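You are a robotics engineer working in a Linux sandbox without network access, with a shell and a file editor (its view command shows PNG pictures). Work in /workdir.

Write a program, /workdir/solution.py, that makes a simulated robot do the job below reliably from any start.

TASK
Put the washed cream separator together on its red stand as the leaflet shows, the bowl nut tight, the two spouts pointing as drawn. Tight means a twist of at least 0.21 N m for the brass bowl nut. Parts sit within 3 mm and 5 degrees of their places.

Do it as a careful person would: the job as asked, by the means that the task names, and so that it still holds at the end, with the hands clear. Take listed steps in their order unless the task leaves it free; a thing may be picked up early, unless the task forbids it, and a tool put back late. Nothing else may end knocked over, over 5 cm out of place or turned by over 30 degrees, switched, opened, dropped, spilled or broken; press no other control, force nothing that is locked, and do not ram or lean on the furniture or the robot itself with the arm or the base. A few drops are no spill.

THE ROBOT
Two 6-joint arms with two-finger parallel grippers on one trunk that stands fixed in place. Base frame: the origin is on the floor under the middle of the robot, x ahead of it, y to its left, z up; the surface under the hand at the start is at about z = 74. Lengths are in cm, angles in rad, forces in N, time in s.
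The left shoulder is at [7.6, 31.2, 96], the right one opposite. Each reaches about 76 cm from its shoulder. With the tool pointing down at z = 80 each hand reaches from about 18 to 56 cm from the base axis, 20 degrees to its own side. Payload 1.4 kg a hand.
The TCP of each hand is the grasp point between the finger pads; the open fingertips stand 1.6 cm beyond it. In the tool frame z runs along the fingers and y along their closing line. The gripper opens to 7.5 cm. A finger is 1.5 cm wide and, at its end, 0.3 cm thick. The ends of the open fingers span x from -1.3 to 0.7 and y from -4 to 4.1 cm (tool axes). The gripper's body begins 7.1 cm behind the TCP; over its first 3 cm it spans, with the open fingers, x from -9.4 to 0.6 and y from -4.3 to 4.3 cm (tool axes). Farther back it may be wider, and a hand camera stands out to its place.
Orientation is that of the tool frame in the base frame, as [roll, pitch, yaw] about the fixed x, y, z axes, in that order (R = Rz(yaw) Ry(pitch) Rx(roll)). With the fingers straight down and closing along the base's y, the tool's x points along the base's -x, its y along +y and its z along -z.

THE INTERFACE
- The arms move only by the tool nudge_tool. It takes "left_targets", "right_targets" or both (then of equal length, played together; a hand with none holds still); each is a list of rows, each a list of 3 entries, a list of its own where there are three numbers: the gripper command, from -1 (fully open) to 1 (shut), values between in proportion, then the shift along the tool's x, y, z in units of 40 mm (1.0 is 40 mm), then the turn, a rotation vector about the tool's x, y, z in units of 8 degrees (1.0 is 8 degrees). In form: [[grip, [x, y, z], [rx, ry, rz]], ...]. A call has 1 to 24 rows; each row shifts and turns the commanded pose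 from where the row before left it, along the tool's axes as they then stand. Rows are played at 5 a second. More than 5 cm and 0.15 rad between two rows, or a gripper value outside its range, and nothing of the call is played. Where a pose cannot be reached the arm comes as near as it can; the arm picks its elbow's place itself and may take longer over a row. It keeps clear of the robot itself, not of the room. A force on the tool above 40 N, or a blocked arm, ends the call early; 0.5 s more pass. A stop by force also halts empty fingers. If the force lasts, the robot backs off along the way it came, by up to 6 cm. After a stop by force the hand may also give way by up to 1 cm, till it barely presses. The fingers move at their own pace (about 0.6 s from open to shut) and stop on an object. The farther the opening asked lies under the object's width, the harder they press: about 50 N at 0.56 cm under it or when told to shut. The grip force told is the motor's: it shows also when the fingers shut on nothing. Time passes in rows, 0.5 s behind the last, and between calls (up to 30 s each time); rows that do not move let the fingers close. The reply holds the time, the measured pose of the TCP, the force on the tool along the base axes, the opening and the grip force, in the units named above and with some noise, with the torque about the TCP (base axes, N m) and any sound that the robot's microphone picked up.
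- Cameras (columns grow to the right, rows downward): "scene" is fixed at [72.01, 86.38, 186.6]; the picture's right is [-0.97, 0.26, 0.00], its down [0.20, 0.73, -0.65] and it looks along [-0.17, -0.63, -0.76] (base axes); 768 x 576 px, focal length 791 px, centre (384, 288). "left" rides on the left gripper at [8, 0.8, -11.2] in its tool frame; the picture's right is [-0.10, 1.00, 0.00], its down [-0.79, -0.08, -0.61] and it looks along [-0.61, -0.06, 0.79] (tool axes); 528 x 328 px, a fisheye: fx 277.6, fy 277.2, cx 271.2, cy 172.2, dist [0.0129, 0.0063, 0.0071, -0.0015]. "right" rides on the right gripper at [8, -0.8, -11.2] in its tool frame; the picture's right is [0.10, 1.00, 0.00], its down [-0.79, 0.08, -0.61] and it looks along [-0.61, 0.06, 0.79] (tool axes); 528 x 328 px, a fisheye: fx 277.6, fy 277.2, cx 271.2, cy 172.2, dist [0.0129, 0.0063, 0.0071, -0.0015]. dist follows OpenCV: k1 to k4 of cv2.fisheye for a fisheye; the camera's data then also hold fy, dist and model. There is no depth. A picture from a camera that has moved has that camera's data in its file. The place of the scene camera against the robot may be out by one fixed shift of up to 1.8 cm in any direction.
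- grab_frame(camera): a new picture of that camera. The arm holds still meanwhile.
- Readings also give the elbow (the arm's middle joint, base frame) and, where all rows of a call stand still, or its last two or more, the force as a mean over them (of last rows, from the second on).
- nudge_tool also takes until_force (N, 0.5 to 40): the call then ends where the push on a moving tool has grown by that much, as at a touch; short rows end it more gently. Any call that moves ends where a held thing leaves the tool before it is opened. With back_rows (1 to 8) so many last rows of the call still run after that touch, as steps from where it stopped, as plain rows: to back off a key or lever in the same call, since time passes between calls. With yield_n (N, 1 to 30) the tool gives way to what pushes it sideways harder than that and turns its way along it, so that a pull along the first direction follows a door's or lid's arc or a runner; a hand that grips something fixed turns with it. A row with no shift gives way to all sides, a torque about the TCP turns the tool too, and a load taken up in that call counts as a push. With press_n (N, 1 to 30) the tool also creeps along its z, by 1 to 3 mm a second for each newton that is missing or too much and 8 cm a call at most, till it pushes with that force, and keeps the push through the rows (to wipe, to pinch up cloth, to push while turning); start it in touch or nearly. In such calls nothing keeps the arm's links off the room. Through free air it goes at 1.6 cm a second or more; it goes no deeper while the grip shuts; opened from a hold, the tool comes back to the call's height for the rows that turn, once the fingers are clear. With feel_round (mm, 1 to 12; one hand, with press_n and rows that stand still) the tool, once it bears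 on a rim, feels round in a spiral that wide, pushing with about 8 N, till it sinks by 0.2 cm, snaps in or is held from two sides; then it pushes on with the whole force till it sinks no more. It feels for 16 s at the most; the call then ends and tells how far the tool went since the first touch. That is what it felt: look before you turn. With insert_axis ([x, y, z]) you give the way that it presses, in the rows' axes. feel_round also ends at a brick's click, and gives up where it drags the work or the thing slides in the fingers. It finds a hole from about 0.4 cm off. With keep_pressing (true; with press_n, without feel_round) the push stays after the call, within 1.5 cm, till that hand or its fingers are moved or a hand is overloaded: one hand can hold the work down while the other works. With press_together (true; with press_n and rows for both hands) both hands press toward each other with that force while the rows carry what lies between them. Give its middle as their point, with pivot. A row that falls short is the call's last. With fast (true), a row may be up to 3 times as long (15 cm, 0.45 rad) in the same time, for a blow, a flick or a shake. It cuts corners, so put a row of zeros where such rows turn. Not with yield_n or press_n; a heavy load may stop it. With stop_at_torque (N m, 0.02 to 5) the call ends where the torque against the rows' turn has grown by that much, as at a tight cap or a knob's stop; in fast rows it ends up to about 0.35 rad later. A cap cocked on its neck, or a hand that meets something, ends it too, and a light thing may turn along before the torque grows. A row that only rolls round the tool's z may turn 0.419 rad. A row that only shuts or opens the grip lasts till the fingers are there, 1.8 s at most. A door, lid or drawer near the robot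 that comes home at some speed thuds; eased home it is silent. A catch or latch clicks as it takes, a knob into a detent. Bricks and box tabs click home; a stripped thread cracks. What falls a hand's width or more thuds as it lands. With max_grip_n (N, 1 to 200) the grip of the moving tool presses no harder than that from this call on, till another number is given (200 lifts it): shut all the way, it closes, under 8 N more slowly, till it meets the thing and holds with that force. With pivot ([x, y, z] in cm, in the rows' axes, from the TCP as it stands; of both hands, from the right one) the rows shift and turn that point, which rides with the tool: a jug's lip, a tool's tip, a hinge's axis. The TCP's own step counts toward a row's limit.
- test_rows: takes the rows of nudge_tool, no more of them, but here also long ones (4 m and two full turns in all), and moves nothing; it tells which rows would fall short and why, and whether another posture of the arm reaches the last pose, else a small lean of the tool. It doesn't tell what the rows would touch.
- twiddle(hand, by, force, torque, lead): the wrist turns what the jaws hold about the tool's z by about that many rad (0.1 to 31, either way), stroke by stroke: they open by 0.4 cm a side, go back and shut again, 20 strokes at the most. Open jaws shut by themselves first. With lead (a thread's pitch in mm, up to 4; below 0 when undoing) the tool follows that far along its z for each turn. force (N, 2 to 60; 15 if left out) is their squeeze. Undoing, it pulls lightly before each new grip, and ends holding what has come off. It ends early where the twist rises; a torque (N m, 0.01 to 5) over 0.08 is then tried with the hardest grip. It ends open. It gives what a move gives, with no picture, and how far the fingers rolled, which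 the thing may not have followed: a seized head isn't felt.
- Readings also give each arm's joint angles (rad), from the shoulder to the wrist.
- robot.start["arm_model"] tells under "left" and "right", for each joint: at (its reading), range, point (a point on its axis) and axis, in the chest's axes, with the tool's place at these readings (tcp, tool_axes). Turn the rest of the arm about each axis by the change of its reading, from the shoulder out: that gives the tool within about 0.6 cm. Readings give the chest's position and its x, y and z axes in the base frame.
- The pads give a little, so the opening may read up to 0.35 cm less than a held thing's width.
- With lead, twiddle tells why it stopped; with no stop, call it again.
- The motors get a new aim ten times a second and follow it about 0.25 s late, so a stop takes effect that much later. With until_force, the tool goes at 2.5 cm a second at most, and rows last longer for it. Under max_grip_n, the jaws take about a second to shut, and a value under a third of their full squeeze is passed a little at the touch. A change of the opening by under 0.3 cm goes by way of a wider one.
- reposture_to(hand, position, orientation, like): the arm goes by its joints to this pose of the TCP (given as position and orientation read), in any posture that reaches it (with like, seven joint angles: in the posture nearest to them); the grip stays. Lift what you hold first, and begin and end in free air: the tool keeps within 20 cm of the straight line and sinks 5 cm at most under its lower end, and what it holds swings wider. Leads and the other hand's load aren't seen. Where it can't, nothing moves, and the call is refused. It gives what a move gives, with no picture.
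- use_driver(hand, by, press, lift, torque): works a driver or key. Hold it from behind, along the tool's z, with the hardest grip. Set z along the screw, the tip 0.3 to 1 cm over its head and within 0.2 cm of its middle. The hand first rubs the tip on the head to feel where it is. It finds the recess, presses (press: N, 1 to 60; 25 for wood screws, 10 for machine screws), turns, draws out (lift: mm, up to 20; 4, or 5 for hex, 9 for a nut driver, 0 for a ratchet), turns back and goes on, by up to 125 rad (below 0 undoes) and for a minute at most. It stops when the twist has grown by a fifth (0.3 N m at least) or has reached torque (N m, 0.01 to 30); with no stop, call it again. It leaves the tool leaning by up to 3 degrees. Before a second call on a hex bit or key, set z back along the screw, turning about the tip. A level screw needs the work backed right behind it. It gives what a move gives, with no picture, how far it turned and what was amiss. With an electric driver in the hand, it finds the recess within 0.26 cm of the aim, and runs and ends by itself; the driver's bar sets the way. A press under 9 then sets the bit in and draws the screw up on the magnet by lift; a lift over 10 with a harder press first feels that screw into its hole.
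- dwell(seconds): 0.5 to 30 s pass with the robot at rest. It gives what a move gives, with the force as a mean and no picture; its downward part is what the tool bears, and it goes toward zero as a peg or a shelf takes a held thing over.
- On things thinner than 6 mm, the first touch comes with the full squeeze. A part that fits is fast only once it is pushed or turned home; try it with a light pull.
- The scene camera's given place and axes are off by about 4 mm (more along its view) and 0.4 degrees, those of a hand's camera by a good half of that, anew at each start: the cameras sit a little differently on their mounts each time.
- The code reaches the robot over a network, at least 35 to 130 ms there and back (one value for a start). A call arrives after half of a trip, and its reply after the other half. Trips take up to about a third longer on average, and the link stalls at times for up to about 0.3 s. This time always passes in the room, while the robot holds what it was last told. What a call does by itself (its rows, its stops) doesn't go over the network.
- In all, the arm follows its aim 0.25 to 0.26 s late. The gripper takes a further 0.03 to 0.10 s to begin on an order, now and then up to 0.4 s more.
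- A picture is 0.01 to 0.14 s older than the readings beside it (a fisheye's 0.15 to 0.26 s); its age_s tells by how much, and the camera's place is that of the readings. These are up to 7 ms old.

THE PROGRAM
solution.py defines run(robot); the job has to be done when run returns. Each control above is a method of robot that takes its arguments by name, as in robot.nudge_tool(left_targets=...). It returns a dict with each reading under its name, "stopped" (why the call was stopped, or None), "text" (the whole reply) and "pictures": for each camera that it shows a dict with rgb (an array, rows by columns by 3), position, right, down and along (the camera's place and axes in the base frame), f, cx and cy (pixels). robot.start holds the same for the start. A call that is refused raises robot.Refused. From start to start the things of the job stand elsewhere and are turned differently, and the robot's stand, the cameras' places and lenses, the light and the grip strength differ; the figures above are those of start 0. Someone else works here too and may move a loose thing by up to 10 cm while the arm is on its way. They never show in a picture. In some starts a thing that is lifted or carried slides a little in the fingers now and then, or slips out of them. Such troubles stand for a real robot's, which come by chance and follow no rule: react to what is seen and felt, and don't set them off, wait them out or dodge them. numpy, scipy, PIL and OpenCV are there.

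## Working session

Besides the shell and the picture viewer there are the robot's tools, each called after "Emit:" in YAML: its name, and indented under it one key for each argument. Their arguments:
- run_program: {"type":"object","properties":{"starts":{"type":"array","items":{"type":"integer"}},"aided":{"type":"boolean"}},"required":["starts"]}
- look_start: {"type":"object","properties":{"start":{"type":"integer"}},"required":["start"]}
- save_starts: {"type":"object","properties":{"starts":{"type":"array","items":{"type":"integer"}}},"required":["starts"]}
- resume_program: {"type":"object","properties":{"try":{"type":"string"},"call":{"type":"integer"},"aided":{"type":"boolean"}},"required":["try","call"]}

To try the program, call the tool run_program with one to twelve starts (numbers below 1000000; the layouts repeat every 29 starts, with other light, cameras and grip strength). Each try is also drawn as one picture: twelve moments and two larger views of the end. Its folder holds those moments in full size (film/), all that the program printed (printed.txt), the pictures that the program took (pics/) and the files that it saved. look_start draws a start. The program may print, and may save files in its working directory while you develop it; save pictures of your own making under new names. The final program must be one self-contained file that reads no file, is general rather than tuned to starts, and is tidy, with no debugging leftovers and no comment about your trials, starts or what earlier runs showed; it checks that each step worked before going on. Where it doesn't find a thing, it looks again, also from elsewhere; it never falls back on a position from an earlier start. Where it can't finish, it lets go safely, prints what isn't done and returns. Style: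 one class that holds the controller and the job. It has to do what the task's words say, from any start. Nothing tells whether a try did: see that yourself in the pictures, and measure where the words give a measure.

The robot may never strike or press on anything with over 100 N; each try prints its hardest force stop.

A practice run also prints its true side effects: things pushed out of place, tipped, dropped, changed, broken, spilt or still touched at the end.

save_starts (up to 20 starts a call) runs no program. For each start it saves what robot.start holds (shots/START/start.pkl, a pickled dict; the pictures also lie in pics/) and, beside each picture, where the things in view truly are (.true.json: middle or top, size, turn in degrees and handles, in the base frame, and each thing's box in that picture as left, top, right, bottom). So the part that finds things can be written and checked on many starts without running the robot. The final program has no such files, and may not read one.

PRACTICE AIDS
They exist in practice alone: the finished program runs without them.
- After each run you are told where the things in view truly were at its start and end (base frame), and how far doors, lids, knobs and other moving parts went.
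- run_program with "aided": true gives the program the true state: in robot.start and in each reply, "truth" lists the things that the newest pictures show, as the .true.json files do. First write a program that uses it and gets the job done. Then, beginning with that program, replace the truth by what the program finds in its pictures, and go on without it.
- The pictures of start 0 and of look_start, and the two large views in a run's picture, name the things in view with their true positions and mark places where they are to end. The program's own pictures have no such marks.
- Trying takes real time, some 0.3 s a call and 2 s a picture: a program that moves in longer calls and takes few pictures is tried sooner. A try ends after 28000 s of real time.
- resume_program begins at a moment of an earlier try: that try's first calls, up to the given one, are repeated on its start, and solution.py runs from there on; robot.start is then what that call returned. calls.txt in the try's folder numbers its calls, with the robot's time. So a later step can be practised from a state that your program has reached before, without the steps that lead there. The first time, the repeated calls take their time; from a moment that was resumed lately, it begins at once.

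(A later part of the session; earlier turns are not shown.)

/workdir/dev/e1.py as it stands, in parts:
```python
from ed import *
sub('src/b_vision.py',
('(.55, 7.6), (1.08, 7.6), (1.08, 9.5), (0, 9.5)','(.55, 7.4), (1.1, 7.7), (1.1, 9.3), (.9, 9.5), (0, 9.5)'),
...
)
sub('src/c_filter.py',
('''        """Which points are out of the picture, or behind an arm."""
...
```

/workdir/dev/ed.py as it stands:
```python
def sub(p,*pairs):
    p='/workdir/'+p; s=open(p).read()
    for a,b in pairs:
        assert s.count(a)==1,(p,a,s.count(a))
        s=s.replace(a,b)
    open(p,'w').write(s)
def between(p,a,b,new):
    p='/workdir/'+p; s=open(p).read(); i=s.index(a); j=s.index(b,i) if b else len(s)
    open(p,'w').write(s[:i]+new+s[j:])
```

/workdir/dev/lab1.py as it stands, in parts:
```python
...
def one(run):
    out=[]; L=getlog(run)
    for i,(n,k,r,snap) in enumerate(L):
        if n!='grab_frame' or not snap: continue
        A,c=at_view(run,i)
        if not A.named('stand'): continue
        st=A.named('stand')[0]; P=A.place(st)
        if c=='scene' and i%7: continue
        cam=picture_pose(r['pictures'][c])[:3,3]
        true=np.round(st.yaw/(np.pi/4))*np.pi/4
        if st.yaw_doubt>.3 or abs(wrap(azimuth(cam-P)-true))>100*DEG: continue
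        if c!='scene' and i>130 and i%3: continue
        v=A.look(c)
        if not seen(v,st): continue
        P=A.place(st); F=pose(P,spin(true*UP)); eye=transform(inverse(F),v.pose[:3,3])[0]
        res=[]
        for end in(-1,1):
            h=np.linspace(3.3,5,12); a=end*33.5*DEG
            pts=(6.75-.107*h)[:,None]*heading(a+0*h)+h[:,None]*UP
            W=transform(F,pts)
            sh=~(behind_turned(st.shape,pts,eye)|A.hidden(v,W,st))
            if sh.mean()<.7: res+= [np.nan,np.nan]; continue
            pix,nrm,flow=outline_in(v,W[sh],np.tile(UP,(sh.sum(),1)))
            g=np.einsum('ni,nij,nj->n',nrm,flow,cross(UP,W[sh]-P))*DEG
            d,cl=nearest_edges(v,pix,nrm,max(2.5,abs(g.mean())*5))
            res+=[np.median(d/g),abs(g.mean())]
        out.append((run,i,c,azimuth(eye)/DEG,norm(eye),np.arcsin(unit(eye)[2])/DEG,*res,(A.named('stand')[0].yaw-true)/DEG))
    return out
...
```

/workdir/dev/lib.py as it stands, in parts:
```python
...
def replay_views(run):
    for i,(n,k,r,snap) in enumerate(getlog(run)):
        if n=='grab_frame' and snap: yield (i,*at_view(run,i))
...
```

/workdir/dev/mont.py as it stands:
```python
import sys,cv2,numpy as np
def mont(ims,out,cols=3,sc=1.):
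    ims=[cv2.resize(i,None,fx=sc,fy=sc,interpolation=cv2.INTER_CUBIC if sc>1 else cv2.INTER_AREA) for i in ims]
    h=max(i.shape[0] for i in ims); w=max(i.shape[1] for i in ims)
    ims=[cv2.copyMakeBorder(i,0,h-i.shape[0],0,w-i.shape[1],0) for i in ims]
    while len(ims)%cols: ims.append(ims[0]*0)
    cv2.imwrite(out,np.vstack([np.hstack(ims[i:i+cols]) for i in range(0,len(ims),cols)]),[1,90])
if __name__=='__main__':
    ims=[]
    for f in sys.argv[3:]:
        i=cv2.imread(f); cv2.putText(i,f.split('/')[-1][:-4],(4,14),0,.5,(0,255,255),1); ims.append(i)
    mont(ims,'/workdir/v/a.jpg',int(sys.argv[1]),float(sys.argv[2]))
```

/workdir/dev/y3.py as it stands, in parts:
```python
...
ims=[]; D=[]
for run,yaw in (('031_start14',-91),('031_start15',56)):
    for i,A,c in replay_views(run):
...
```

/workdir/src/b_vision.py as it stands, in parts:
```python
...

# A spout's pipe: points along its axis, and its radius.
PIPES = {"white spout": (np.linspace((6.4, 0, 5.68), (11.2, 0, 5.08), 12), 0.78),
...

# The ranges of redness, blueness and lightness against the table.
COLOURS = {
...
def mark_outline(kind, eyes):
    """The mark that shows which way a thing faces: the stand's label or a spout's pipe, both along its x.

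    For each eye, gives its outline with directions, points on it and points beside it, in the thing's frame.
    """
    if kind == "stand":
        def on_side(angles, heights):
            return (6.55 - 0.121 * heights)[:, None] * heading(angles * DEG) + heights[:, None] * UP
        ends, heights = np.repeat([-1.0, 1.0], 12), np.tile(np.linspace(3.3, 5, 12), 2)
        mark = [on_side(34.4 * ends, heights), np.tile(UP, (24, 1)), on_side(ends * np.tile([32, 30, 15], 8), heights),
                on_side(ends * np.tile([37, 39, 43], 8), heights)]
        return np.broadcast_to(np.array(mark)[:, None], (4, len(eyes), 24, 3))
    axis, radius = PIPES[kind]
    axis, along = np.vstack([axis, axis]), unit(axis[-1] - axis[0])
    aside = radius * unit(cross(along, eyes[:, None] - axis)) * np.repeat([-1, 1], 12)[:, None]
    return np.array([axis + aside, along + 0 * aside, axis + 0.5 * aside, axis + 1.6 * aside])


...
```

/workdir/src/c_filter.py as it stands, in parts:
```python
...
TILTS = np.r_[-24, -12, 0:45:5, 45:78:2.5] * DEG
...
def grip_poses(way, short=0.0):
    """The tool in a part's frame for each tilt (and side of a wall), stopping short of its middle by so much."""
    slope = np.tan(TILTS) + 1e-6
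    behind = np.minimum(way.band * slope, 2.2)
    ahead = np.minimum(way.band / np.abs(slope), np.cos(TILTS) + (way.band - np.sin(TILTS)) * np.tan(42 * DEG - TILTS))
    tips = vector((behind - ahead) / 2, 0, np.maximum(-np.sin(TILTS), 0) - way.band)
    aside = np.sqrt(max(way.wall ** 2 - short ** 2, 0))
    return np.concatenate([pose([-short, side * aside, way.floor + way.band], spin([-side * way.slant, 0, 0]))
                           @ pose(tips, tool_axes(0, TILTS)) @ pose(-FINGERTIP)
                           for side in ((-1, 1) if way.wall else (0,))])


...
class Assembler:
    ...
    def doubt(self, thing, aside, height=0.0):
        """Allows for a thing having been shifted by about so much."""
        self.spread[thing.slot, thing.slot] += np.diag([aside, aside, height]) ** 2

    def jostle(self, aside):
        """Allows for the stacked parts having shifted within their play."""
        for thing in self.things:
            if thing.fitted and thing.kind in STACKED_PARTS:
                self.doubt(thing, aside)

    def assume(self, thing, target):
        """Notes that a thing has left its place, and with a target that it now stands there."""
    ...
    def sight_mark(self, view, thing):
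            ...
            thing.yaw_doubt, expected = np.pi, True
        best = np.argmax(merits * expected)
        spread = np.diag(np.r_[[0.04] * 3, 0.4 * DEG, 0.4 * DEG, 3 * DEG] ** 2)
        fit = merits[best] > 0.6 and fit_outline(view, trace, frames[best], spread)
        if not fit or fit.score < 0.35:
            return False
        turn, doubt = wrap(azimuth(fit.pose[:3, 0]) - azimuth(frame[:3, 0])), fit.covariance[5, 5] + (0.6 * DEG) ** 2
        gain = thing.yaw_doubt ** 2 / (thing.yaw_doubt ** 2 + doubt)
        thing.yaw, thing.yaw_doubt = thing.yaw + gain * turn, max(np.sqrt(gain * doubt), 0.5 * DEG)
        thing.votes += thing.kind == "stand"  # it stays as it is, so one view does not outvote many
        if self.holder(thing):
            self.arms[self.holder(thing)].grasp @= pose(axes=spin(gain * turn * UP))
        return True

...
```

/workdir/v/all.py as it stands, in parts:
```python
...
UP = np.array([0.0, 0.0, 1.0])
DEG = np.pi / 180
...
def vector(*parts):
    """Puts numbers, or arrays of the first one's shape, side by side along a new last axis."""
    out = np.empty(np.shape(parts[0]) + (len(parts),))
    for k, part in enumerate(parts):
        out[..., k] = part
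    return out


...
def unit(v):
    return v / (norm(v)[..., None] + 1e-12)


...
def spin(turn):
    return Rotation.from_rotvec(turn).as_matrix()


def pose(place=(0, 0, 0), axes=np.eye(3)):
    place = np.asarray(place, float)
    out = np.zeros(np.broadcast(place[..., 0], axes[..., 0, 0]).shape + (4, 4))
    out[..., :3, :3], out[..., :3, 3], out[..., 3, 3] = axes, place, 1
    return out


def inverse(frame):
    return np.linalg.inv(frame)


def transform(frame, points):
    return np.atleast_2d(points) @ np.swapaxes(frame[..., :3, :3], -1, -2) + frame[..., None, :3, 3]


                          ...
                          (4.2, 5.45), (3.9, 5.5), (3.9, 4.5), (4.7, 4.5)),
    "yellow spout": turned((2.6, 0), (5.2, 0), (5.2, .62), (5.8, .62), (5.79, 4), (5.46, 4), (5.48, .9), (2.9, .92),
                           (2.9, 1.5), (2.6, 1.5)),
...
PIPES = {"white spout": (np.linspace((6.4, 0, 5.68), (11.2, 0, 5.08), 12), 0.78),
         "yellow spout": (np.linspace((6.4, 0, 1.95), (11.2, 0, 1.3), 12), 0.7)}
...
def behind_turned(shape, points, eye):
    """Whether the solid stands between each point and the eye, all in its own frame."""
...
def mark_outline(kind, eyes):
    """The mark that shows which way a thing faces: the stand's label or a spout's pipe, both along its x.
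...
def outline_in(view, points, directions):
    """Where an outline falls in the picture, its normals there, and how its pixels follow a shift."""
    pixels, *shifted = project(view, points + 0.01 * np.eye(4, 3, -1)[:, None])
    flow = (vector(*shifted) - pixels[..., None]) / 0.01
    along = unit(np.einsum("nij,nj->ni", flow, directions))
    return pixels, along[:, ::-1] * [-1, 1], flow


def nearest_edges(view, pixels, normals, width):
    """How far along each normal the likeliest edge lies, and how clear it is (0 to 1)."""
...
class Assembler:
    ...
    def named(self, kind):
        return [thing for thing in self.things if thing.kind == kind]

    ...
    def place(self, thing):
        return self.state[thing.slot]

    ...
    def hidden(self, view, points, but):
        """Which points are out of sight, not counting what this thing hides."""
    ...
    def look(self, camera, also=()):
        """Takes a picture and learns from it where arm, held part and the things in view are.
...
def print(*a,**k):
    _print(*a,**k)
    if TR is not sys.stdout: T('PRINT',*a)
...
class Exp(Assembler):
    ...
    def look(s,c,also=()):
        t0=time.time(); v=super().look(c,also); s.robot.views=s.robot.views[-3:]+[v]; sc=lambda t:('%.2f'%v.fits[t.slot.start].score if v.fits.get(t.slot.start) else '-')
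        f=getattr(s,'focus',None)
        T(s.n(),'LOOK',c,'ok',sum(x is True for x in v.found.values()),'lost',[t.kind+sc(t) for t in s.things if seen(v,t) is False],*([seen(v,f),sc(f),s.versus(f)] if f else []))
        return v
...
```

View /workdir/v/pipes.png

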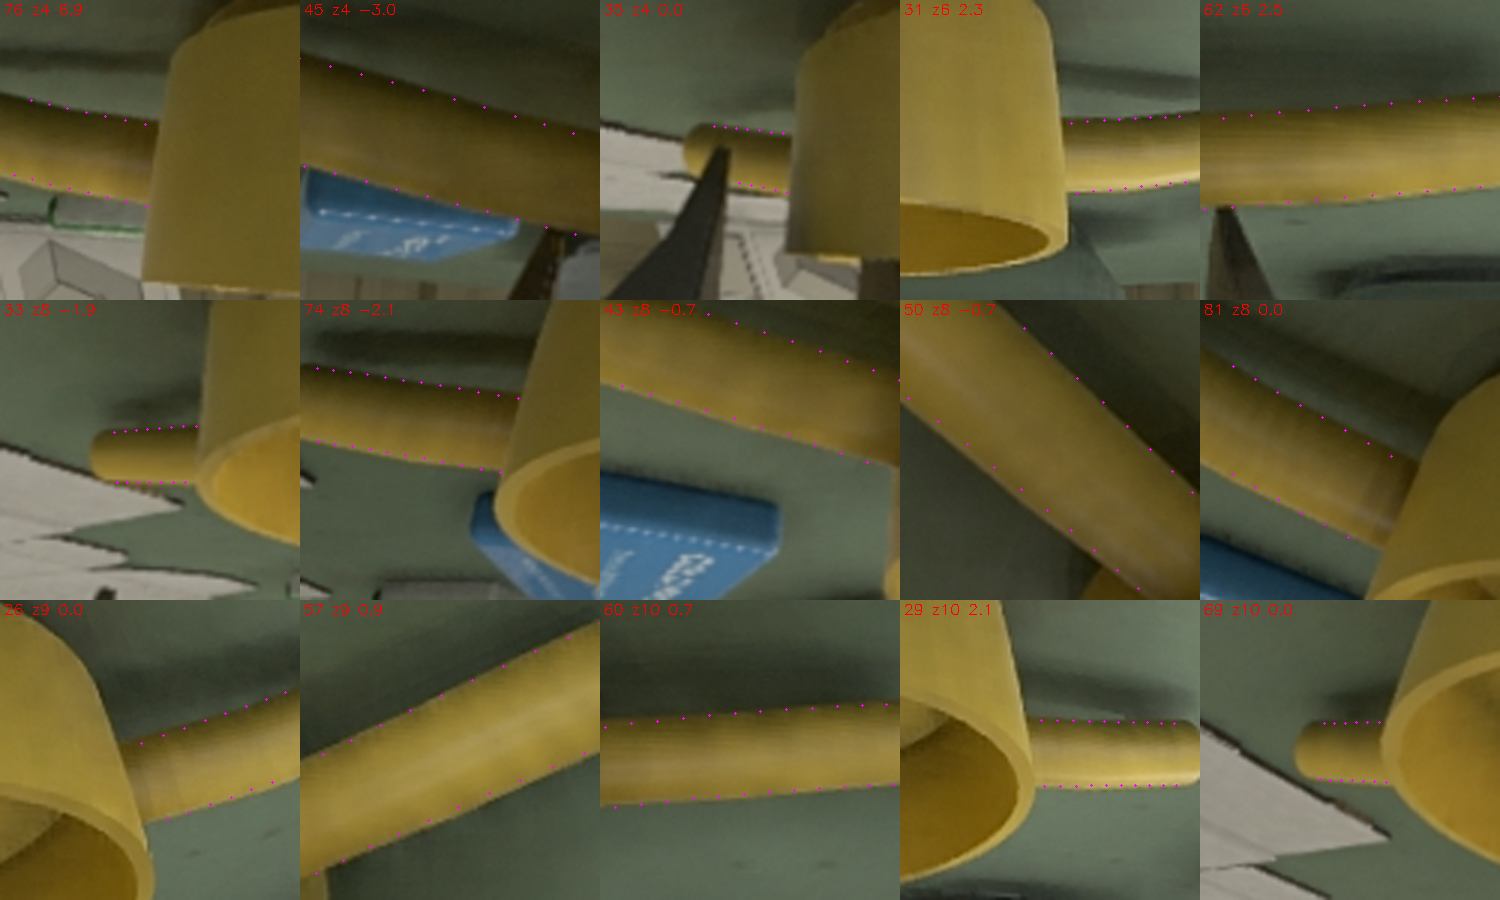

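```bash
cd /workdir/dev; cat > y4.py <<'E'
from lib import *
R=[]
for run,yaw in (('031_start14',-91),('031_start15',56)):
    for i,A,c in replay_views(run):
        if i<21 or c=='scene': continue
        t=A.named('yellow spout')[0]; v=A.look(c); f=v.fits.get(t.slot.start)
        if not f: continue
        F=pose(A.place(t),spin(yaw*DEG*UP)); eye=transform(inverse(F),v.pose[:3,3])[0]
        m=mark_outline(t.kind,eye[None])[:,0]; P=transform(F,m[0]); sh=~(behind_turned(t.shape,m[0],np.repeat(eye[None],24,0))|A.hidden(v,P,t))
        px,nr,flow=outline_in(v,P,m[1]@F[:3,:3].T); d,cl=nearest_edges(v,px,nr,4)
        out=unit(m[0]-m[2]); g=np.einsum('ni,nij,nj->n',nr,flow,out@F[:3,:3].T)
        for k in np.flatnonzero(sh&(cl>.4)): R.append((k%12,d[k]/g[k],out[k,2],out[k,1]*(run[-1]=='4'),out[k,1]*(run[-1]=='5')))
R=np.array(R); ax=PIPES['yellow spout'][0]
M=np.c_[np.eye(12)[R[:,0].astype(int)],np.eye(12)[R[:,0].astype(int)]*R[:,2:3],R[:,3:]*ax[R[:,0].astype(int),:1]*DEG]; w=np.ones(len(R))
for _ in range(8):
    c=np.linalg.lstsq(M*w[:,None],R[:,1]*w,rcond=None)[0]; e=R[:,1]-M@c; w=1/np.sqrt(1+(e/.05)**2)
print(len(R),'x',ax[:,0],'\nradius',c[:12]+PIPES['yellow spout'][1],'\nz',ax[:,2]+c[12:24],'\nmodel',ax[:,2],c[24:],np.median(abs(e)))
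E
python y4.py
```

```text
456 x [ 6.4   6.84  7.27  7.71  8.15  8.58  9.02  9.45  9.89 10.33 10.76 11.2 ] 
radius [0.74 0.74 0.74 0.74 0.74 0.74 0.74 0.74 0.74 0.73 0.73 0.74] 
z [1.85 1.82 1.78 1.75 1.72 1.68 1.61 1.54 1.46 1.39 1.32 1.25] 
model [1.95 1.89 1.83 1.77 1.71 1.65 1.6  1.54 1.48 1.42 1.36 1.3 ] [ 0.32 -0.23] 0.01294146404196321
```

```bash
cd /workdir/dev; python - <<'E'
from ed import *
between('src/b_vision.py',"# A spout's pipe","# The ranges of redness",'''# A spout's pipe droops toward its mouth: points along its axis, and its radius.
PIPE = vector(np.linspace(6.4, 11.2, 12), 0, np.interp(range(12), (0, 5, 11), (0, -0.17, -0.6)))
PIPES = {"white spout": (PIPE + 5.65 * UP, 0.74), "yellow spout": (PIPE + 1.85 * UP, 0.74)}

''')
sub('src/b_vision.py',("axis, along = np.vstack([axis, axis]), unit(axis[-1] - axis[0])","axis, along = np.tile(axis, (2, 1)), np.tile(unit(np.gradient(axis, axis=0)), (2, 1))"))
sub('src/c_filter.py',
("    tips = vector((behind - ahead) / 2, 0, np.maximum(-np.sin(TILTS), 0) - way.band)\n",
 "    tips = vector((behind - ahead) / 2 + 0.23 * slope * bool(way.wall), 0, np.maximum(-np.sin(TILTS), 0) - way.band)\n"),
("        thing.yaw, thing.yaw_doubt = thing.yaw + gain * turn, max(np.sqrt(gain * doubt), 0.5 * DEG)\n        thing.votes += thing.kind == \"stand\"  # it stays as it is, so one view does not outvote many\n",
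 "        thing.yaw, thing.yaw_doubt = thing.yaw + gain * turn, min(thing.yaw_doubt, np.sqrt(doubt))\n        thing.votes = min(thing.votes + 1, 3 if thing.kind in PIPES else 99)  # one view does not outvote several\n"),
("                self.doubt(thing, aside)\n","                self.doubt(thing, aside)\n                thing.yaw_doubt = np.hypot(thing.yaw_doubt, aside / thing.shape.radius)\n"))
E
python y3.py | tr '|' '\n' | grep True | awk '{print $2,$3,$4,$5,$6,$8}' | paste - - -
```

```text
20 (-13.6 -22.6 35.0) 21 0.9±0.7	38 (-0.1 -14.1 13.4) 23 0.1±0.8	43 (10.4 -11.3 8.0) 19 0.3±0.8
45 (10.4 -11.3 4.1) 24 -0.0±0.8	50 (13.6 -5.4 8.4) 21 -0.1±0.6	74 (-0.4 -14.8 8.0) 22 -0.5±0.9
21 (-10.6 13.5 34.9) 21 -0.4±0.7	24 (3.1 13.8 13.2) 23 -0.2±0.8	29 (-2.8 14.9 9.6) 21 0.2±0.9
31 (-3.0 14.8 5.8) 16 -0.2±1.0	57 (11.9 6.9 9.5) 24 0.1±0.6	60 (8.0 12.3 9.5) 24 -0.6±0.8
62 (7.9 12.4 5.8) 24 -0.3±0.8	65 (-2.5 13.6 13.1) 21 -0.2±0.8	
```

```bash
cd /workdir; ls; ls src dev; wc -l src/*.py; cat src/g_job.py
```

```text
dev
leaf.py
pics
runs
shots
solution.py
src
start0
tab.py
v
dev:
a1.py
a2.py
a3.py
bench.py
bundle.py
bundle2.py
cal.py
cal2.py
dv.py
e1.py
e2.py
e3.py
e4.py
ed.py
exp.py
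g1.py
g2.py
g3.py
g4.py
g5.py
g6.py
j1.py
j2.py
j3.py
j4.py
j5.py
k1.py
k2.py
k3.py
k4.py
k5.py
k6.py
k7.py
kin.py
lab1.py
lib.py
lint.py
mk.py
models0.py
mont.py
nut.py
ov.py
ovc.py
p0.py
p1.py
p2.py
p3.py
p4.py
p5.py
p6.py
prof.py
prof2.py
q.py
r1.py
r2.py
r3.py
r4.py
rg.py
s1.py
s10.py
s2.py
s3.py
s4.py
s5.py
s6.py
s7.py
s8.py
s9.py
t1.py
t2.py
t3.py
t4.py
t5.py
t6.py
t7.py
t8.py
t9.py
tm.py
tr.py
u1.py
u2.pkl
u2.py
u3.py
u4.py
u5.py
u6.py
u7.py
u8.py
u9.py
vis.py
w1.py
w2.py
w3.py
w4.py
w5.py
w6.py
w7.py
w8.py
w9.py
x1.py
x2.py
xbase.py
y1.py
y2.py
y3.py
y4.py

src:
a_geom.py
b_vision.py
c_filter.py
d_find.py
e_plan.py
f_motion.py
g_job.py
   259 src/a_geom.py
   375 src/b_vision.py
   488 src/c_filter.py
   128 src/d_find.py
   245 src/e_plan.py
   104 src/f_motion.py
   480 src/g_job.py
  2079 total

    # ------------------------------------------------------------ picking up

    def hover(self, hand, thing, tool, opening):
        """Brings the tool to this pose counted from a part's place, and sees that the part is still there."""
        self.park(OTHER[hand])
        self.arms[hand].grip = 1 - opening / 3.75
        yaw = thing.yaw
        for _ in range(3):
            self.travel(hand, pose(self.place(thing)) @ tool, rest=3)
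            view = self.look(hand)
            sighted = seen(view, thing)
            if not (thing.fitted or sighted or (sighted is None and seen(self.look("scene"), thing))):
                self.find_again(view, thing)
                raise Mishap(f"the {thing.kind} is not where it was")
            if abs(wrap(thing.yaw - yaw)) > 8 * DEG:
                raise Mishap(f"the {thing.kind} points another way than it seemed")
            if norm(self.miss(hand, pose(self.place(thing)) @ tool)[:3]) < 1.2:
                return

    def drag(self, plan):
        """Draws a part that is too far off for a grip nearer over the table."""
        hand, thing = plan.hand, plan.thing
        self.hover(hand, thing, raised(plan.tool, 2.5), 0)
        over = pose(self.place(thing)) @ plan.tool
        self.settle(hand, raised(over, 1), tolerance=0.2)
        self.move(hand, raised(over, -1.2), pace=0.4, lead="now", until_force=18)
        self.move(hand, pose(plan.pull) @ raised(over, -1.2), pace=0.4, lead="same")
        self.move(hand, pose(plan.pull) @ raised(over, 3), pace=0.8, rest=3)
        self.set_place(thing, self.place(thing) + 0.8 * plan.pull, (1.2, 1.2, 0.03))
        view = self.look(hand)
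        if not seen(view, thing):
            self.find_again(view, thing)

    def pick(self, plan, lift):
        """Takes a part as planned and lifts it by so much."""
        hand, thing, way, arm = plan.hand, plan.thing, plan.way, self.arms[plan.hand]
        clear = thing.shape.height - way.floor

        def grasp(height=0.0):
            return pose(self.place(thing) + height * UP, spin(plan.bearing * UP)) @ plan.approach

        self.hover(hand, thing, pose(-self.place(thing)) @ grasp(clear + 2), way.opening)
        self.move(hand, grasp(clear + 0.4), pace=0.8, lead="now")
        self.settle(hand, grasp(clear + 0.4), tolerance=0.15)
        arrived = self.move(hand, grasp(), pace=0.6, lead="now", until_force=16)
        if arrived:
            self.settle(hand, grasp(), tolerance=0.12, rounds=2)
            self.shut(hand, way.force)
        if not arrived or not -0.45 < self.width(hand) - way.width < 0.28:
            self.open_to(hand, way.opening)
            self.move(hand, grasp(clear + 2), pace=1)
            self.doubt(thing, 0.6, 0.1)
            raise Mishap(f"the fingers missed the {thing.kind}")
        self.take_up(plan)
        self.move(hand, raised(self.tool(hand), lift), pace=0.8, rest=3, lead="now")
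        self.check_hold(hand)
        if not way.wall and self.thing_pose(thing)[2, 3] < (self.tool(hand) @ arm.grasp)[2, 3] - 1:
            raise Mishap(f"the {thing.kind} has slid down in the fingers")

    def take_up(self, plan):
        """Notes that the hand now holds the thing, about as planned."""
        arm, thing = self.arms[plan.hand], plan.thing
        arm.held, arm.way, arm.emptied = thing, plan.way, False
        arm.grasp = inverse(plan.grip) @ pose(axes=spin((thing.yaw - plan.bearing) * UP))
        self.fade(plan.hand, SLIDE, 0, SLIDE_SPREAD)
        if thing.fitted:
            self.jostle(0.15)
        else:
            thing.home = self.place(thing).copy()
        self.assume(thing, None)
        thing.yaw_doubt += (8 + 5 * plan.short) * DEG
        for rider in self.things:
            if rider.fitted and rider.fitted.onto == thing.kind:
                rider.seated = None

    def holds(self, hand):
        """Measures how the part lies in the fingers, large ones also from afar; False if it is gone."""
        arm = self.arms[hand]
        if arm.emptied or self.width(hand) < arm.way.width - 1:
            return False
        sightings = [seen(self.look(hand), arm.held)]
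        if arm.held.kind in LARGE_PARTS or not sightings[0]:
            sightings.append(seen(self.look("scene"), arm.held))
        arm.hold_seen = any(sightings)
        return arm.hold_seen or not arm.way.wall

    def check_hold(self, hand):
        if not self.holds(hand):
            raise Mishap(f"the {self.arms[hand].held.kind} has slipped out of the fingers")

    # ------------------------------------------------------------ putting down

    def lower(self, hand, target, aside):
        """Lowers the held part onto its target, passing each narrow place with care; True if it got there."""
        arm = self.arms[hand]
        yaw, floor = self.best_yaw(hand, target)[0], target.seat + target.drop

        def goal(height):
            place = np.r_[self.centre(target)[:2] + aside, TABLE + height]
            return pose(place, spin(yaw * UP)) @ inverse(self.hold(hand))

        for _ in range(3):
            self.travel(hand, goal(target.gates[0] + 2), rest=3)
            self.check_hold(hand)
            if norm(self.miss(hand, goal(target.gates[0] + 2)) * [1, 1, 0.7, 6, 6, 6]) < 1.3:
                break
        if target.carrier and not arm.hold_seen:
            raise Mishap(f"it cannot be seen how the {target.kind} lies in the fingers")
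        for gate in target.gates:
            self.move(hand, goal(gate + 0.5), pace=0.5, rest=3, lead="now", until_force=18)
            if gate == target.gates[0] or target.kind in LARGE_PARTS:
                self.check_hold(hand)
            self.settle(hand, goal(gate + 0.35))
        for width in (0.28, 0.45):
            free = (self.move(hand, goal(floor + 0.3), pace=0.4, rest=2, lead="now", until_force=18)
                    and self.miss(hand, goal(floor + 0.3))[2] > -0.3)
            self.move(hand, goal(floor - 0.1), pace=0.3, rest=3, lead="now" if free else "same", until_force=18)
            if target.snug:
                return self.work_in(hand, target, goal(floor - 0.1))
            # Rubbing a stacked part drags the ones under it, so fresh attempts come first.
            if self.miss(hand, goal(floor))[2] < -0.25 and (any(aside) or target.kind not in STACKED_PARTS):
                self.rub(hand, goal(floor - 0.1), width)
            felt = self.thing_pose(arm.held)[2, 3]
            self.jostle(0.08)
            self.check_hold(hand)
            frame = self.thing_pose(arm.held)
            height = max(frame[2, 3], felt - 0.15) - TABLE
            if height < floor + 0.3 and lean(frame) < 8 * DEG:
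                return True
            if height > target.gates[-1] - 0.1:
                break
            self.move(hand, goal(height), pace=0.3)
        return False

    def rub(self, hand, tool, width):
        """Takes the tool round this pose in a spiral that widens and narrows again."""
        turns = np.linspace(0, 6 * np.pi, 37)
        spiral = pose(width * np.sin(turns / 6)[:, None] * heading(turns))
        self.move(hand, spiral @ tool, pace=0.12, rest=3, lead="same", until_force=18)

    def work_in(self, hand, target, tool):
        """Rubs a snug part round, each time more toward the side that is caught; True if it is down."""
        for _ in range(4):
            self.rub(hand, tool, 0.28)
            self.check_hold(hand)
            frame = self.thing_pose(self.arms[hand].held)
            if lean(frame) > 1.8 * DEG:
                tool = pose(-0.3 * unit(frame[:3, 2] * [1, 1, 0])) @ tool
            elif frame[2, 3] > TABLE + target.seat + 0.25:
                tool = pose((self.centre(target) - frame[:3, 3]) * [1, 1, 0]) @ tool
            else:
                break
        return frame[2, 3] < TABLE + target.gates[-1] + 0.3

    def true_up(self, hand, target):
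        """Uses the play of a part that is down in its seat to centre it, and to point its pipe.

        A slender part is centred where it is held, so that it is left upright.
        """
        arm = self.arms[hand]
        guide = self.named("stand")[0] if target.kind in STACKED_PARTS else target.carrier
        for _ in range(3):
            frame = self.thing_pose(arm.held)
            middle = transform(frame, arm.held.shape.slender * arm.way.floor * UP)[0]
            turn = 0.0 if target.yaw is None else wrap(target.yaw - azimuth(frame[:3, 0]))
            step = np.r_[(self.place(guide) - middle)[:2], 0, 0, 0, turn * (abs(turn) < 10 * DEG)]
            if norm(step[:3]) < 0.09 and abs(step[5]) < DEG:
                return
            self.settle(hand, stepped(frame, step) @ inverse(self.hold(hand)), tolerance=0.06)
            self.jostle(0.08)
            self.check_hold(hand)

    def let_go(self, hand, target):
        """Opens the fingers, and takes the part to stand at its target."""
        arm = self.arms[hand]
        thing = arm.held
        thing.yaw, thing.yaw_doubt = azimuth(self.thing_pose(thing)[:3, 0]), thing.yaw_doubt + 2 * DEG
        self.open_to(hand, arm.way.opening)
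        arm.held = None
        self.assume(thing, target)

    def misfit(self, thing, hand):
        """How far from its seat a fitted part is seen, with 1 as the most that will do; None if it is not seen."""
        target, stand = self.target(thing.fitted), self.named("stand")[0]
        if thing.shape.slender:  # its foot is out of sight in a socket
            self.set_place(thing, [*self.centre(target)[:2], TABLE + target.seat], (0.05, 0.05, 0.3), target.carrier)
        else:
            self.set_place(thing, self.place(thing), (0.15, 0.15, 0.3), stand)
        thing.wobble = 4 * DEG
        views = [self.look(hand, [thing])]
        if thing.kind in LARGE_PARTS or not seen(views[0], thing):
            views.append(self.look("scene", [thing]))
        views = [view for view in views if seen(view, thing) and view.fits[thing.slot.start].score > 0.4 * target.snug]
        thing.wobble = 0.0
        if not views:
            return None
        leans = [lean(view.fits[thing.slot.start].pose) for view in views]
        leaning = norm(np.array(leans)) / 1.2 if thing.shape.slender else min(leans)
        for view in views:
            self.examine(view, [thing] if leaning < 3 * DEG and thing.kind in STACKED_PARTS else [])
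        rise = (self.place(thing)[2] - self.place(stand)[2] - target.seat) / target.rise
        if thing.kind in INNER_PARTS:  # their outlines run into each other, so only their height tells
            return rise
        return max(rise, leaning / (3 * DEG), level_gap(self.place(thing), self.centre(target)) / 0.45)

    def inspect(self, thing, hand):
        """Notes whether a fitted part sits right; one without play is then known to be just there."""
        misfit = self.misfit(thing, hand)
        if misfit is not None:
            seated = bool(misfit < 1 + 0.2 * thing.tries)
        else:
            seated = True if thing.guided and thing.kind in INNER_PARTS else None
        if seated and thing.kind not in STACKED_PARTS:
            self.assume(thing, self.target(thing.fitted))
        thing.seated = seated

    def lies_about(self, thing, place):
        """Searches the table round a place for a part that is not seen; True if it is found there."""
        self.forget(thing)
        self.look_near(np.r_[place[:2], TABLE])
        return not self.missing(thing.kind)

    def confirm(self, thing):
        """Whether a fitted part sits right. One not yet seen is looked at from afar, and searched for if it is gone."""
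        for standoff in (12, 20):
            if thing.seated is None:
                self.inspect(thing, self.approach(self.place(thing) + thing.shape.height / 2 * UP, standoff))
        if thing.seated is None:
            if self.lies_about(thing, self.place(thing)) or not thing.guided:
                raise Mishap(f"the {thing.kind} is not seen in its seat")
            self.things.append(thing)
            thing.seated = thing.tries > 1
        return thing.seated

    def put(self, hand, target):
        """Brings the held part to its target and lets go; where it is caught, it tries a little to each side."""
        thing = self.arms[hand].held
        for aside in ((0, 0), (0, 0), (0.15, 0), (-0.15, 0), (0, 0.15), (0, -0.15)):
            if self.lower(hand, target, aside):
                return self.leave(hand, target)
            rise = TABLE + target.gates[0] + 2 - self.thing_pose(thing)[2, 3]
            self.move(hand, raised(self.tool(hand), rise), pace=0.8)
        raise Mishap(f"the {thing.kind} does not go in")

    def leave(self, hand, target):
        """Lets go of a part that is down at its target, looks how it sits, and raises the hand clear of it."""
        thing = self.arms[hand].held
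        if target.carrier and target.kind in LARGE_PARTS:
            self.true_up(hand, target)
        self.let_go(hand, target)
        if thing.fitted:
            thing.guided = True
            self.inspect(thing, hand)
            thing.tries += 1
        top = TABLE + max(target.gates[0], target.seat + thing.shape.height)
        tips = transform(self.tool(hand), FINGERTIP)[0, 2]
        self.move(hand, raised(self.tool(hand), top + 1.5 - tips), pace=1, rest=3, lead="now")

    def set_down(self, hand, step):
        """Puts the held part out of the hand: back on its rest, or on a free spot of the table."""
        thing = self.arms[hand].held
        spots = [] if thing.kind in RESTS else self.free_spots(thing)
        targets = [self.target(step, spot) for spot in spots or [thing.home]]
        self.put(hand, min(targets, key=lambda target: self.best_yaw(hand, target)[1]))

    def recover(self, step):
        """Frees the hands after a mishap, and looks for a part that has been lost."""
        for hand in HANDS:
            thing = self.arms[hand].held
            if thing and self.holds(hand):
                self.set_down(hand, step)
            elif thing:
                last, target = self.thing_pose(thing)[:3, 3], self.target(step)
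                self.let_go(hand, target)
                self.move(hand, raised(self.tool(hand), 3), pace=1)
                if not self.lies_about(thing, last) and level_gap(last, self.centre(target)) < 3:
                    self.things.append(thing)  # it may have fallen into its seat

    # ------------------------------------------------------------ the bowl nut

    def steady_bowl(self, hand, base, hold):
        """Grips the bowl by the flange of its base, so that it cannot spin on the stand."""
        def grasp(back=0.0):
            return pose(self.place(base)) @ hold @ pose(-back * UP)

        self.arms[hand].grip = -1.0
        self.travel(hand, grasp(6), rest=3)
        self.look(hand)
        self.move(hand, grasp(3.5), pace=0.8, rest=3, lead="now")
        self.look(hand)
        self.settle(hand, grasp(3.5), tolerance=0.1)
        if self.move(hand, grasp(), pace=0.6, lead="now", until_force=18):
            self.settle(hand, grasp(), tolerance=0.15, rounds=1)
        self.shut(hand, FLANGE_GRIP.force)
        if abs(self.width(hand) - FLANGE_GRIP.width) > 0.6:
            raise Mishap("the fingers missed the bowl's flange")
        self.push(hand, -0.5 * UP, until_force=15)

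    def nut_rise(self, base, nut):
        """How far the nut still is above the hood."""
        return self.place(nut)[2] - self.place(base)[2] + base.fitted.seat - NUT_HOME

    def screw(self, plan, base, nut):
        """Turns the nut stroke by stroke until it is down and has taken the twist twice running.

        The bowl can rock on the stand, so the strokes keep to the axis that was seen before the first.
        """
        hand, way, stops, higher = plan.hand, GRIPS["nut"][0], 0, 0.0

        def on_nut(shares, height=0.0):
            turns = plan.start - np.asarray(shares, float)[..., None] * plan.stroke
            return pose(self.place(nut) + (height + higher) * UP, spin(turns * UP)) @ plan.grip

        self.arms[hand].grip = 1 - way.opening / 3.75
        self.travel(hand, on_nut(0, 3), rest=3)
        self.look(hand)
        self.move(hand, on_nut(0), pace=0.6, rest=3, lead="now", until_force=18)
        self.look(hand)
        for _ in range(int(11 * 2 * np.pi / plan.stroke)):
            self.settle(hand, on_nut(0), tolerance=0.2, rounds=1)
            self.shut(hand, NUT_GRIP)
            if not -0.4 < self.width(hand) - way.width < 0.7 or higher > 0.5:
                raise Mishap("the fingers missed the nut")
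            if self.width(hand) > way.width + 0.2:  # they are on the hood's neck
                self.open_to(hand, way.opening)
                higher += 0.15
                continue
            self.move(hand, on_nut(np.linspace(0, 1, 13), -0.2), rest=2, lead="now", stop_at_torque=NUT_TWIST)
            twisted = "torque" in (self.readings["stopped"] or "")
            done = wrap(plan.start - bearing_of(self.tool(hand))) / plan.stroke
            self.open_to(hand, way.opening)
            self.state[nut.slot] -= min(NUT_PITCH * done * plan.stroke / (2 * np.pi), self.nut_rise(base, nut)) * UP
            self.move(hand, on_nut(np.linspace(done, 0, 13)), rest=3)
            stops = stops + 1 if twisted else 0
            if stops >= (2 if self.nut_rise(base, nut) < 0.5 else 4):
                return
        raise Mishap("the nut does not come tight")

    def release_bowl(self, turner, steadier):
        self.open_to(turner, 6)
        self.move(turner, raised(self.tool(turner), 3), pace=1)
        self.park(turner)
        self.push(steadier, 0.5 * UP)
        self.open_to(steadier, 7.5)
        self.move(steadier, self.tool(steadier) @ pose(-6 * UP), pace=0.8, rest=3, lead="now")

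    def tighten(self):
        """Screws the nut down with one hand while the other steadies the bowl."""
        base, nut = self.named("base")[0], self.named("nut")[0]
        for _ in range(3):
            plan = self.plan_turning(base)
            turner, steadier = plan.hand, OTHER[plan.hand]
            try:
                self.park(turner)
                self.steady_bowl(steadier, base, plan.hold)
                self.screw(plan, base, nut)
                tight = True
            except Mishap as mishap:
                print(f"Trying again: {mishap}.")
                tight = False
            self.release_bowl(turner, steadier)
            self.set_place(nut, np.r_[self.place(base)[:2], self.place(nut)[2]], (0.1, 0.1, 0.25), base)
            self.look(steadier)
            if tight and self.nut_rise(base, nut) < 0.35:
                return
        raise Unfinished("the bowl nut could not be tightened")

    # ------------------------------------------------------------ the job

    def carry(self, plan, target, seated=False):
        """Takes a part to its target; one that is seated there already is only eased up and trued."""
        if plan.cost > IMPOSSIBLE:
            raise Mishap(f"no hand can reach the {target.kind}")
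        try:
            self.pick(plan, 0.25 if seated else lift_for(plan.thing))
        except Mishap:
            self.failures.append(plan)
            raise
        (self.leave if seated else self.put)(plan.hand, target)

    def bring_nearer(self, thing, step, later):
        """Moves a part that will be awkward to fetch in the later scene to a better place; True if it did so."""
        cost = later.plan(later.same(thing), later.target(step)).cost
        if cost < AWKWARD:
            return False
        relay = self.plan_relay(thing, step, later, self.free_spots(thing))
        drag = self.plan_drag(thing)
        if min(cost, relay.cost) > 7 and drag.risk < 1.2 and thing.shape.height < 2.5 and not thing.resting:
            self.drag(drag)
        elif relay.cost < cost - 1:
            self.carry(relay.plan, relay.target)
        else:
            return False
        return True

    def fetch_early(self, step):
        """Moves a step's part to a better place while the growing separator does not yet bar the way to it."""
        for _ in range(4):
            try:
                self.recover(step)
                later = self.imagined()
                for earlier in LEAFLET[:LEAFLET.index(step)]:
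                    for thing in later.waiting(earlier.kind)[:1]:
                        later.assume(thing, later.target(earlier))
                if not any(self.bring_nearer(self.same(thing), step, later) for thing in later.waiting(step.kind)[:1]):
                    return
            except Mishap as mishap:
                print(f"Trying again: {mishap}.")
        self.recover(step)

    def pointing_error(self, thing):
        """How far a fitted part's pipe is from the way that the leaflet shows."""
        if thing.fitted.turn is None:
            return 0.0
        stand = self.named("stand")[0]
        for marked in (stand, thing):
            for lookout in range(3):
                if marked.yaw_doubt > DEG:
                    self.look(self.approach(self.place(marked) + 4 * UP, 10 + 5 * lookout))
        if max(stand.yaw_doubt, thing.yaw_doubt) > 20 * DEG:
            raise Unfinished(f"it cannot be seen which way the {thing.kind} has to point")
        return abs(wrap(thing.yaw - stand.yaw - thing.fitted.turn))

    def off_centre(self, thing):
        """How far the play of the stacked parts has let this one stray from the stand's axis."""
        return level_gap(self.place(thing), self.place(self.named("stand")[0])) * (thing.kind in STACKED_PARTS)

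    def fit(self, step):
        """Carries out one step of the leaflet, and again as long as the result is not right."""
        for tries in range(9):
            try:
                self.recover(step)
                placed = [thing for thing in self.things if thing.fitted == step]
                thing = (placed or self.loose(step.kind))[0]
                error = self.pointing_error(thing) if placed and self.confirm(thing) else np.pi
                if error < (1.8 + 0.3 * tries) * DEG and self.off_centre(thing) < 0.15 + 0.025 * tries:
                    return
                if placed or not self.bring_nearer(thing, step, self):
                    self.carry(self.plan(thing, self.target(step)), self.target(step), seated=error < 8 * DEG)
            except Mishap as mishap:
                print(f"Trying again: {mishap}.")
        raise Unfinished(f"the {step.kind} could not be fitted")

    def stand_down(self, step):
        """Puts down what is still held and takes both hands clear."""
        for action in (partial(self.recover, step), *(partial(self.park, hand) for hand in HANDS)):
            try:
                action()
            except (Mishap, Unfinished) as trouble:
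                print(f"While clearing away: {trouble}.")

    def review(self):
        """Looks the finished separator over with the hands clear, and names the parts that are not right."""
        for hand in HANDS:
            self.park(hand)
        self.jostle(0.15)
        view = self.look("scene")
        visible = [thing for thing in self.things if thing.kind in (*STACKED_PARTS, "plug")]
        return [thing.kind for thing in visible
                if seen(view, thing) is False or self.off_centre(thing) > 0.3 or self.pointing_error(thing) > 5 * DEG]

    def run(self):
        steps = list(LEAFLET)
        try:
            self.survey()
            for step in LEAFLET[1:]:
                self.fetch_early(step)
            while steps:
                self.fit(steps[0])
                if steps[0].kind == "nut":
                    self.tighten()
                steps.pop(0)
            for step in LEAFLET[-2:]:  # putting the plug in may have shifted the tank
                self.fit(step)
            wrong = self.review()
            print(f"Not sitting right: {', '.join(wrong)}." if wrong else "The cream separator is put together.")
        except (Mishap, Unfinished) as trouble:
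            print(f"Stopped: {trouble}. Not done: {', '.join(step.kind for step in steps) or 'the last check'}.")
        self.stand_down((steps or LEAFLET)[0])
```

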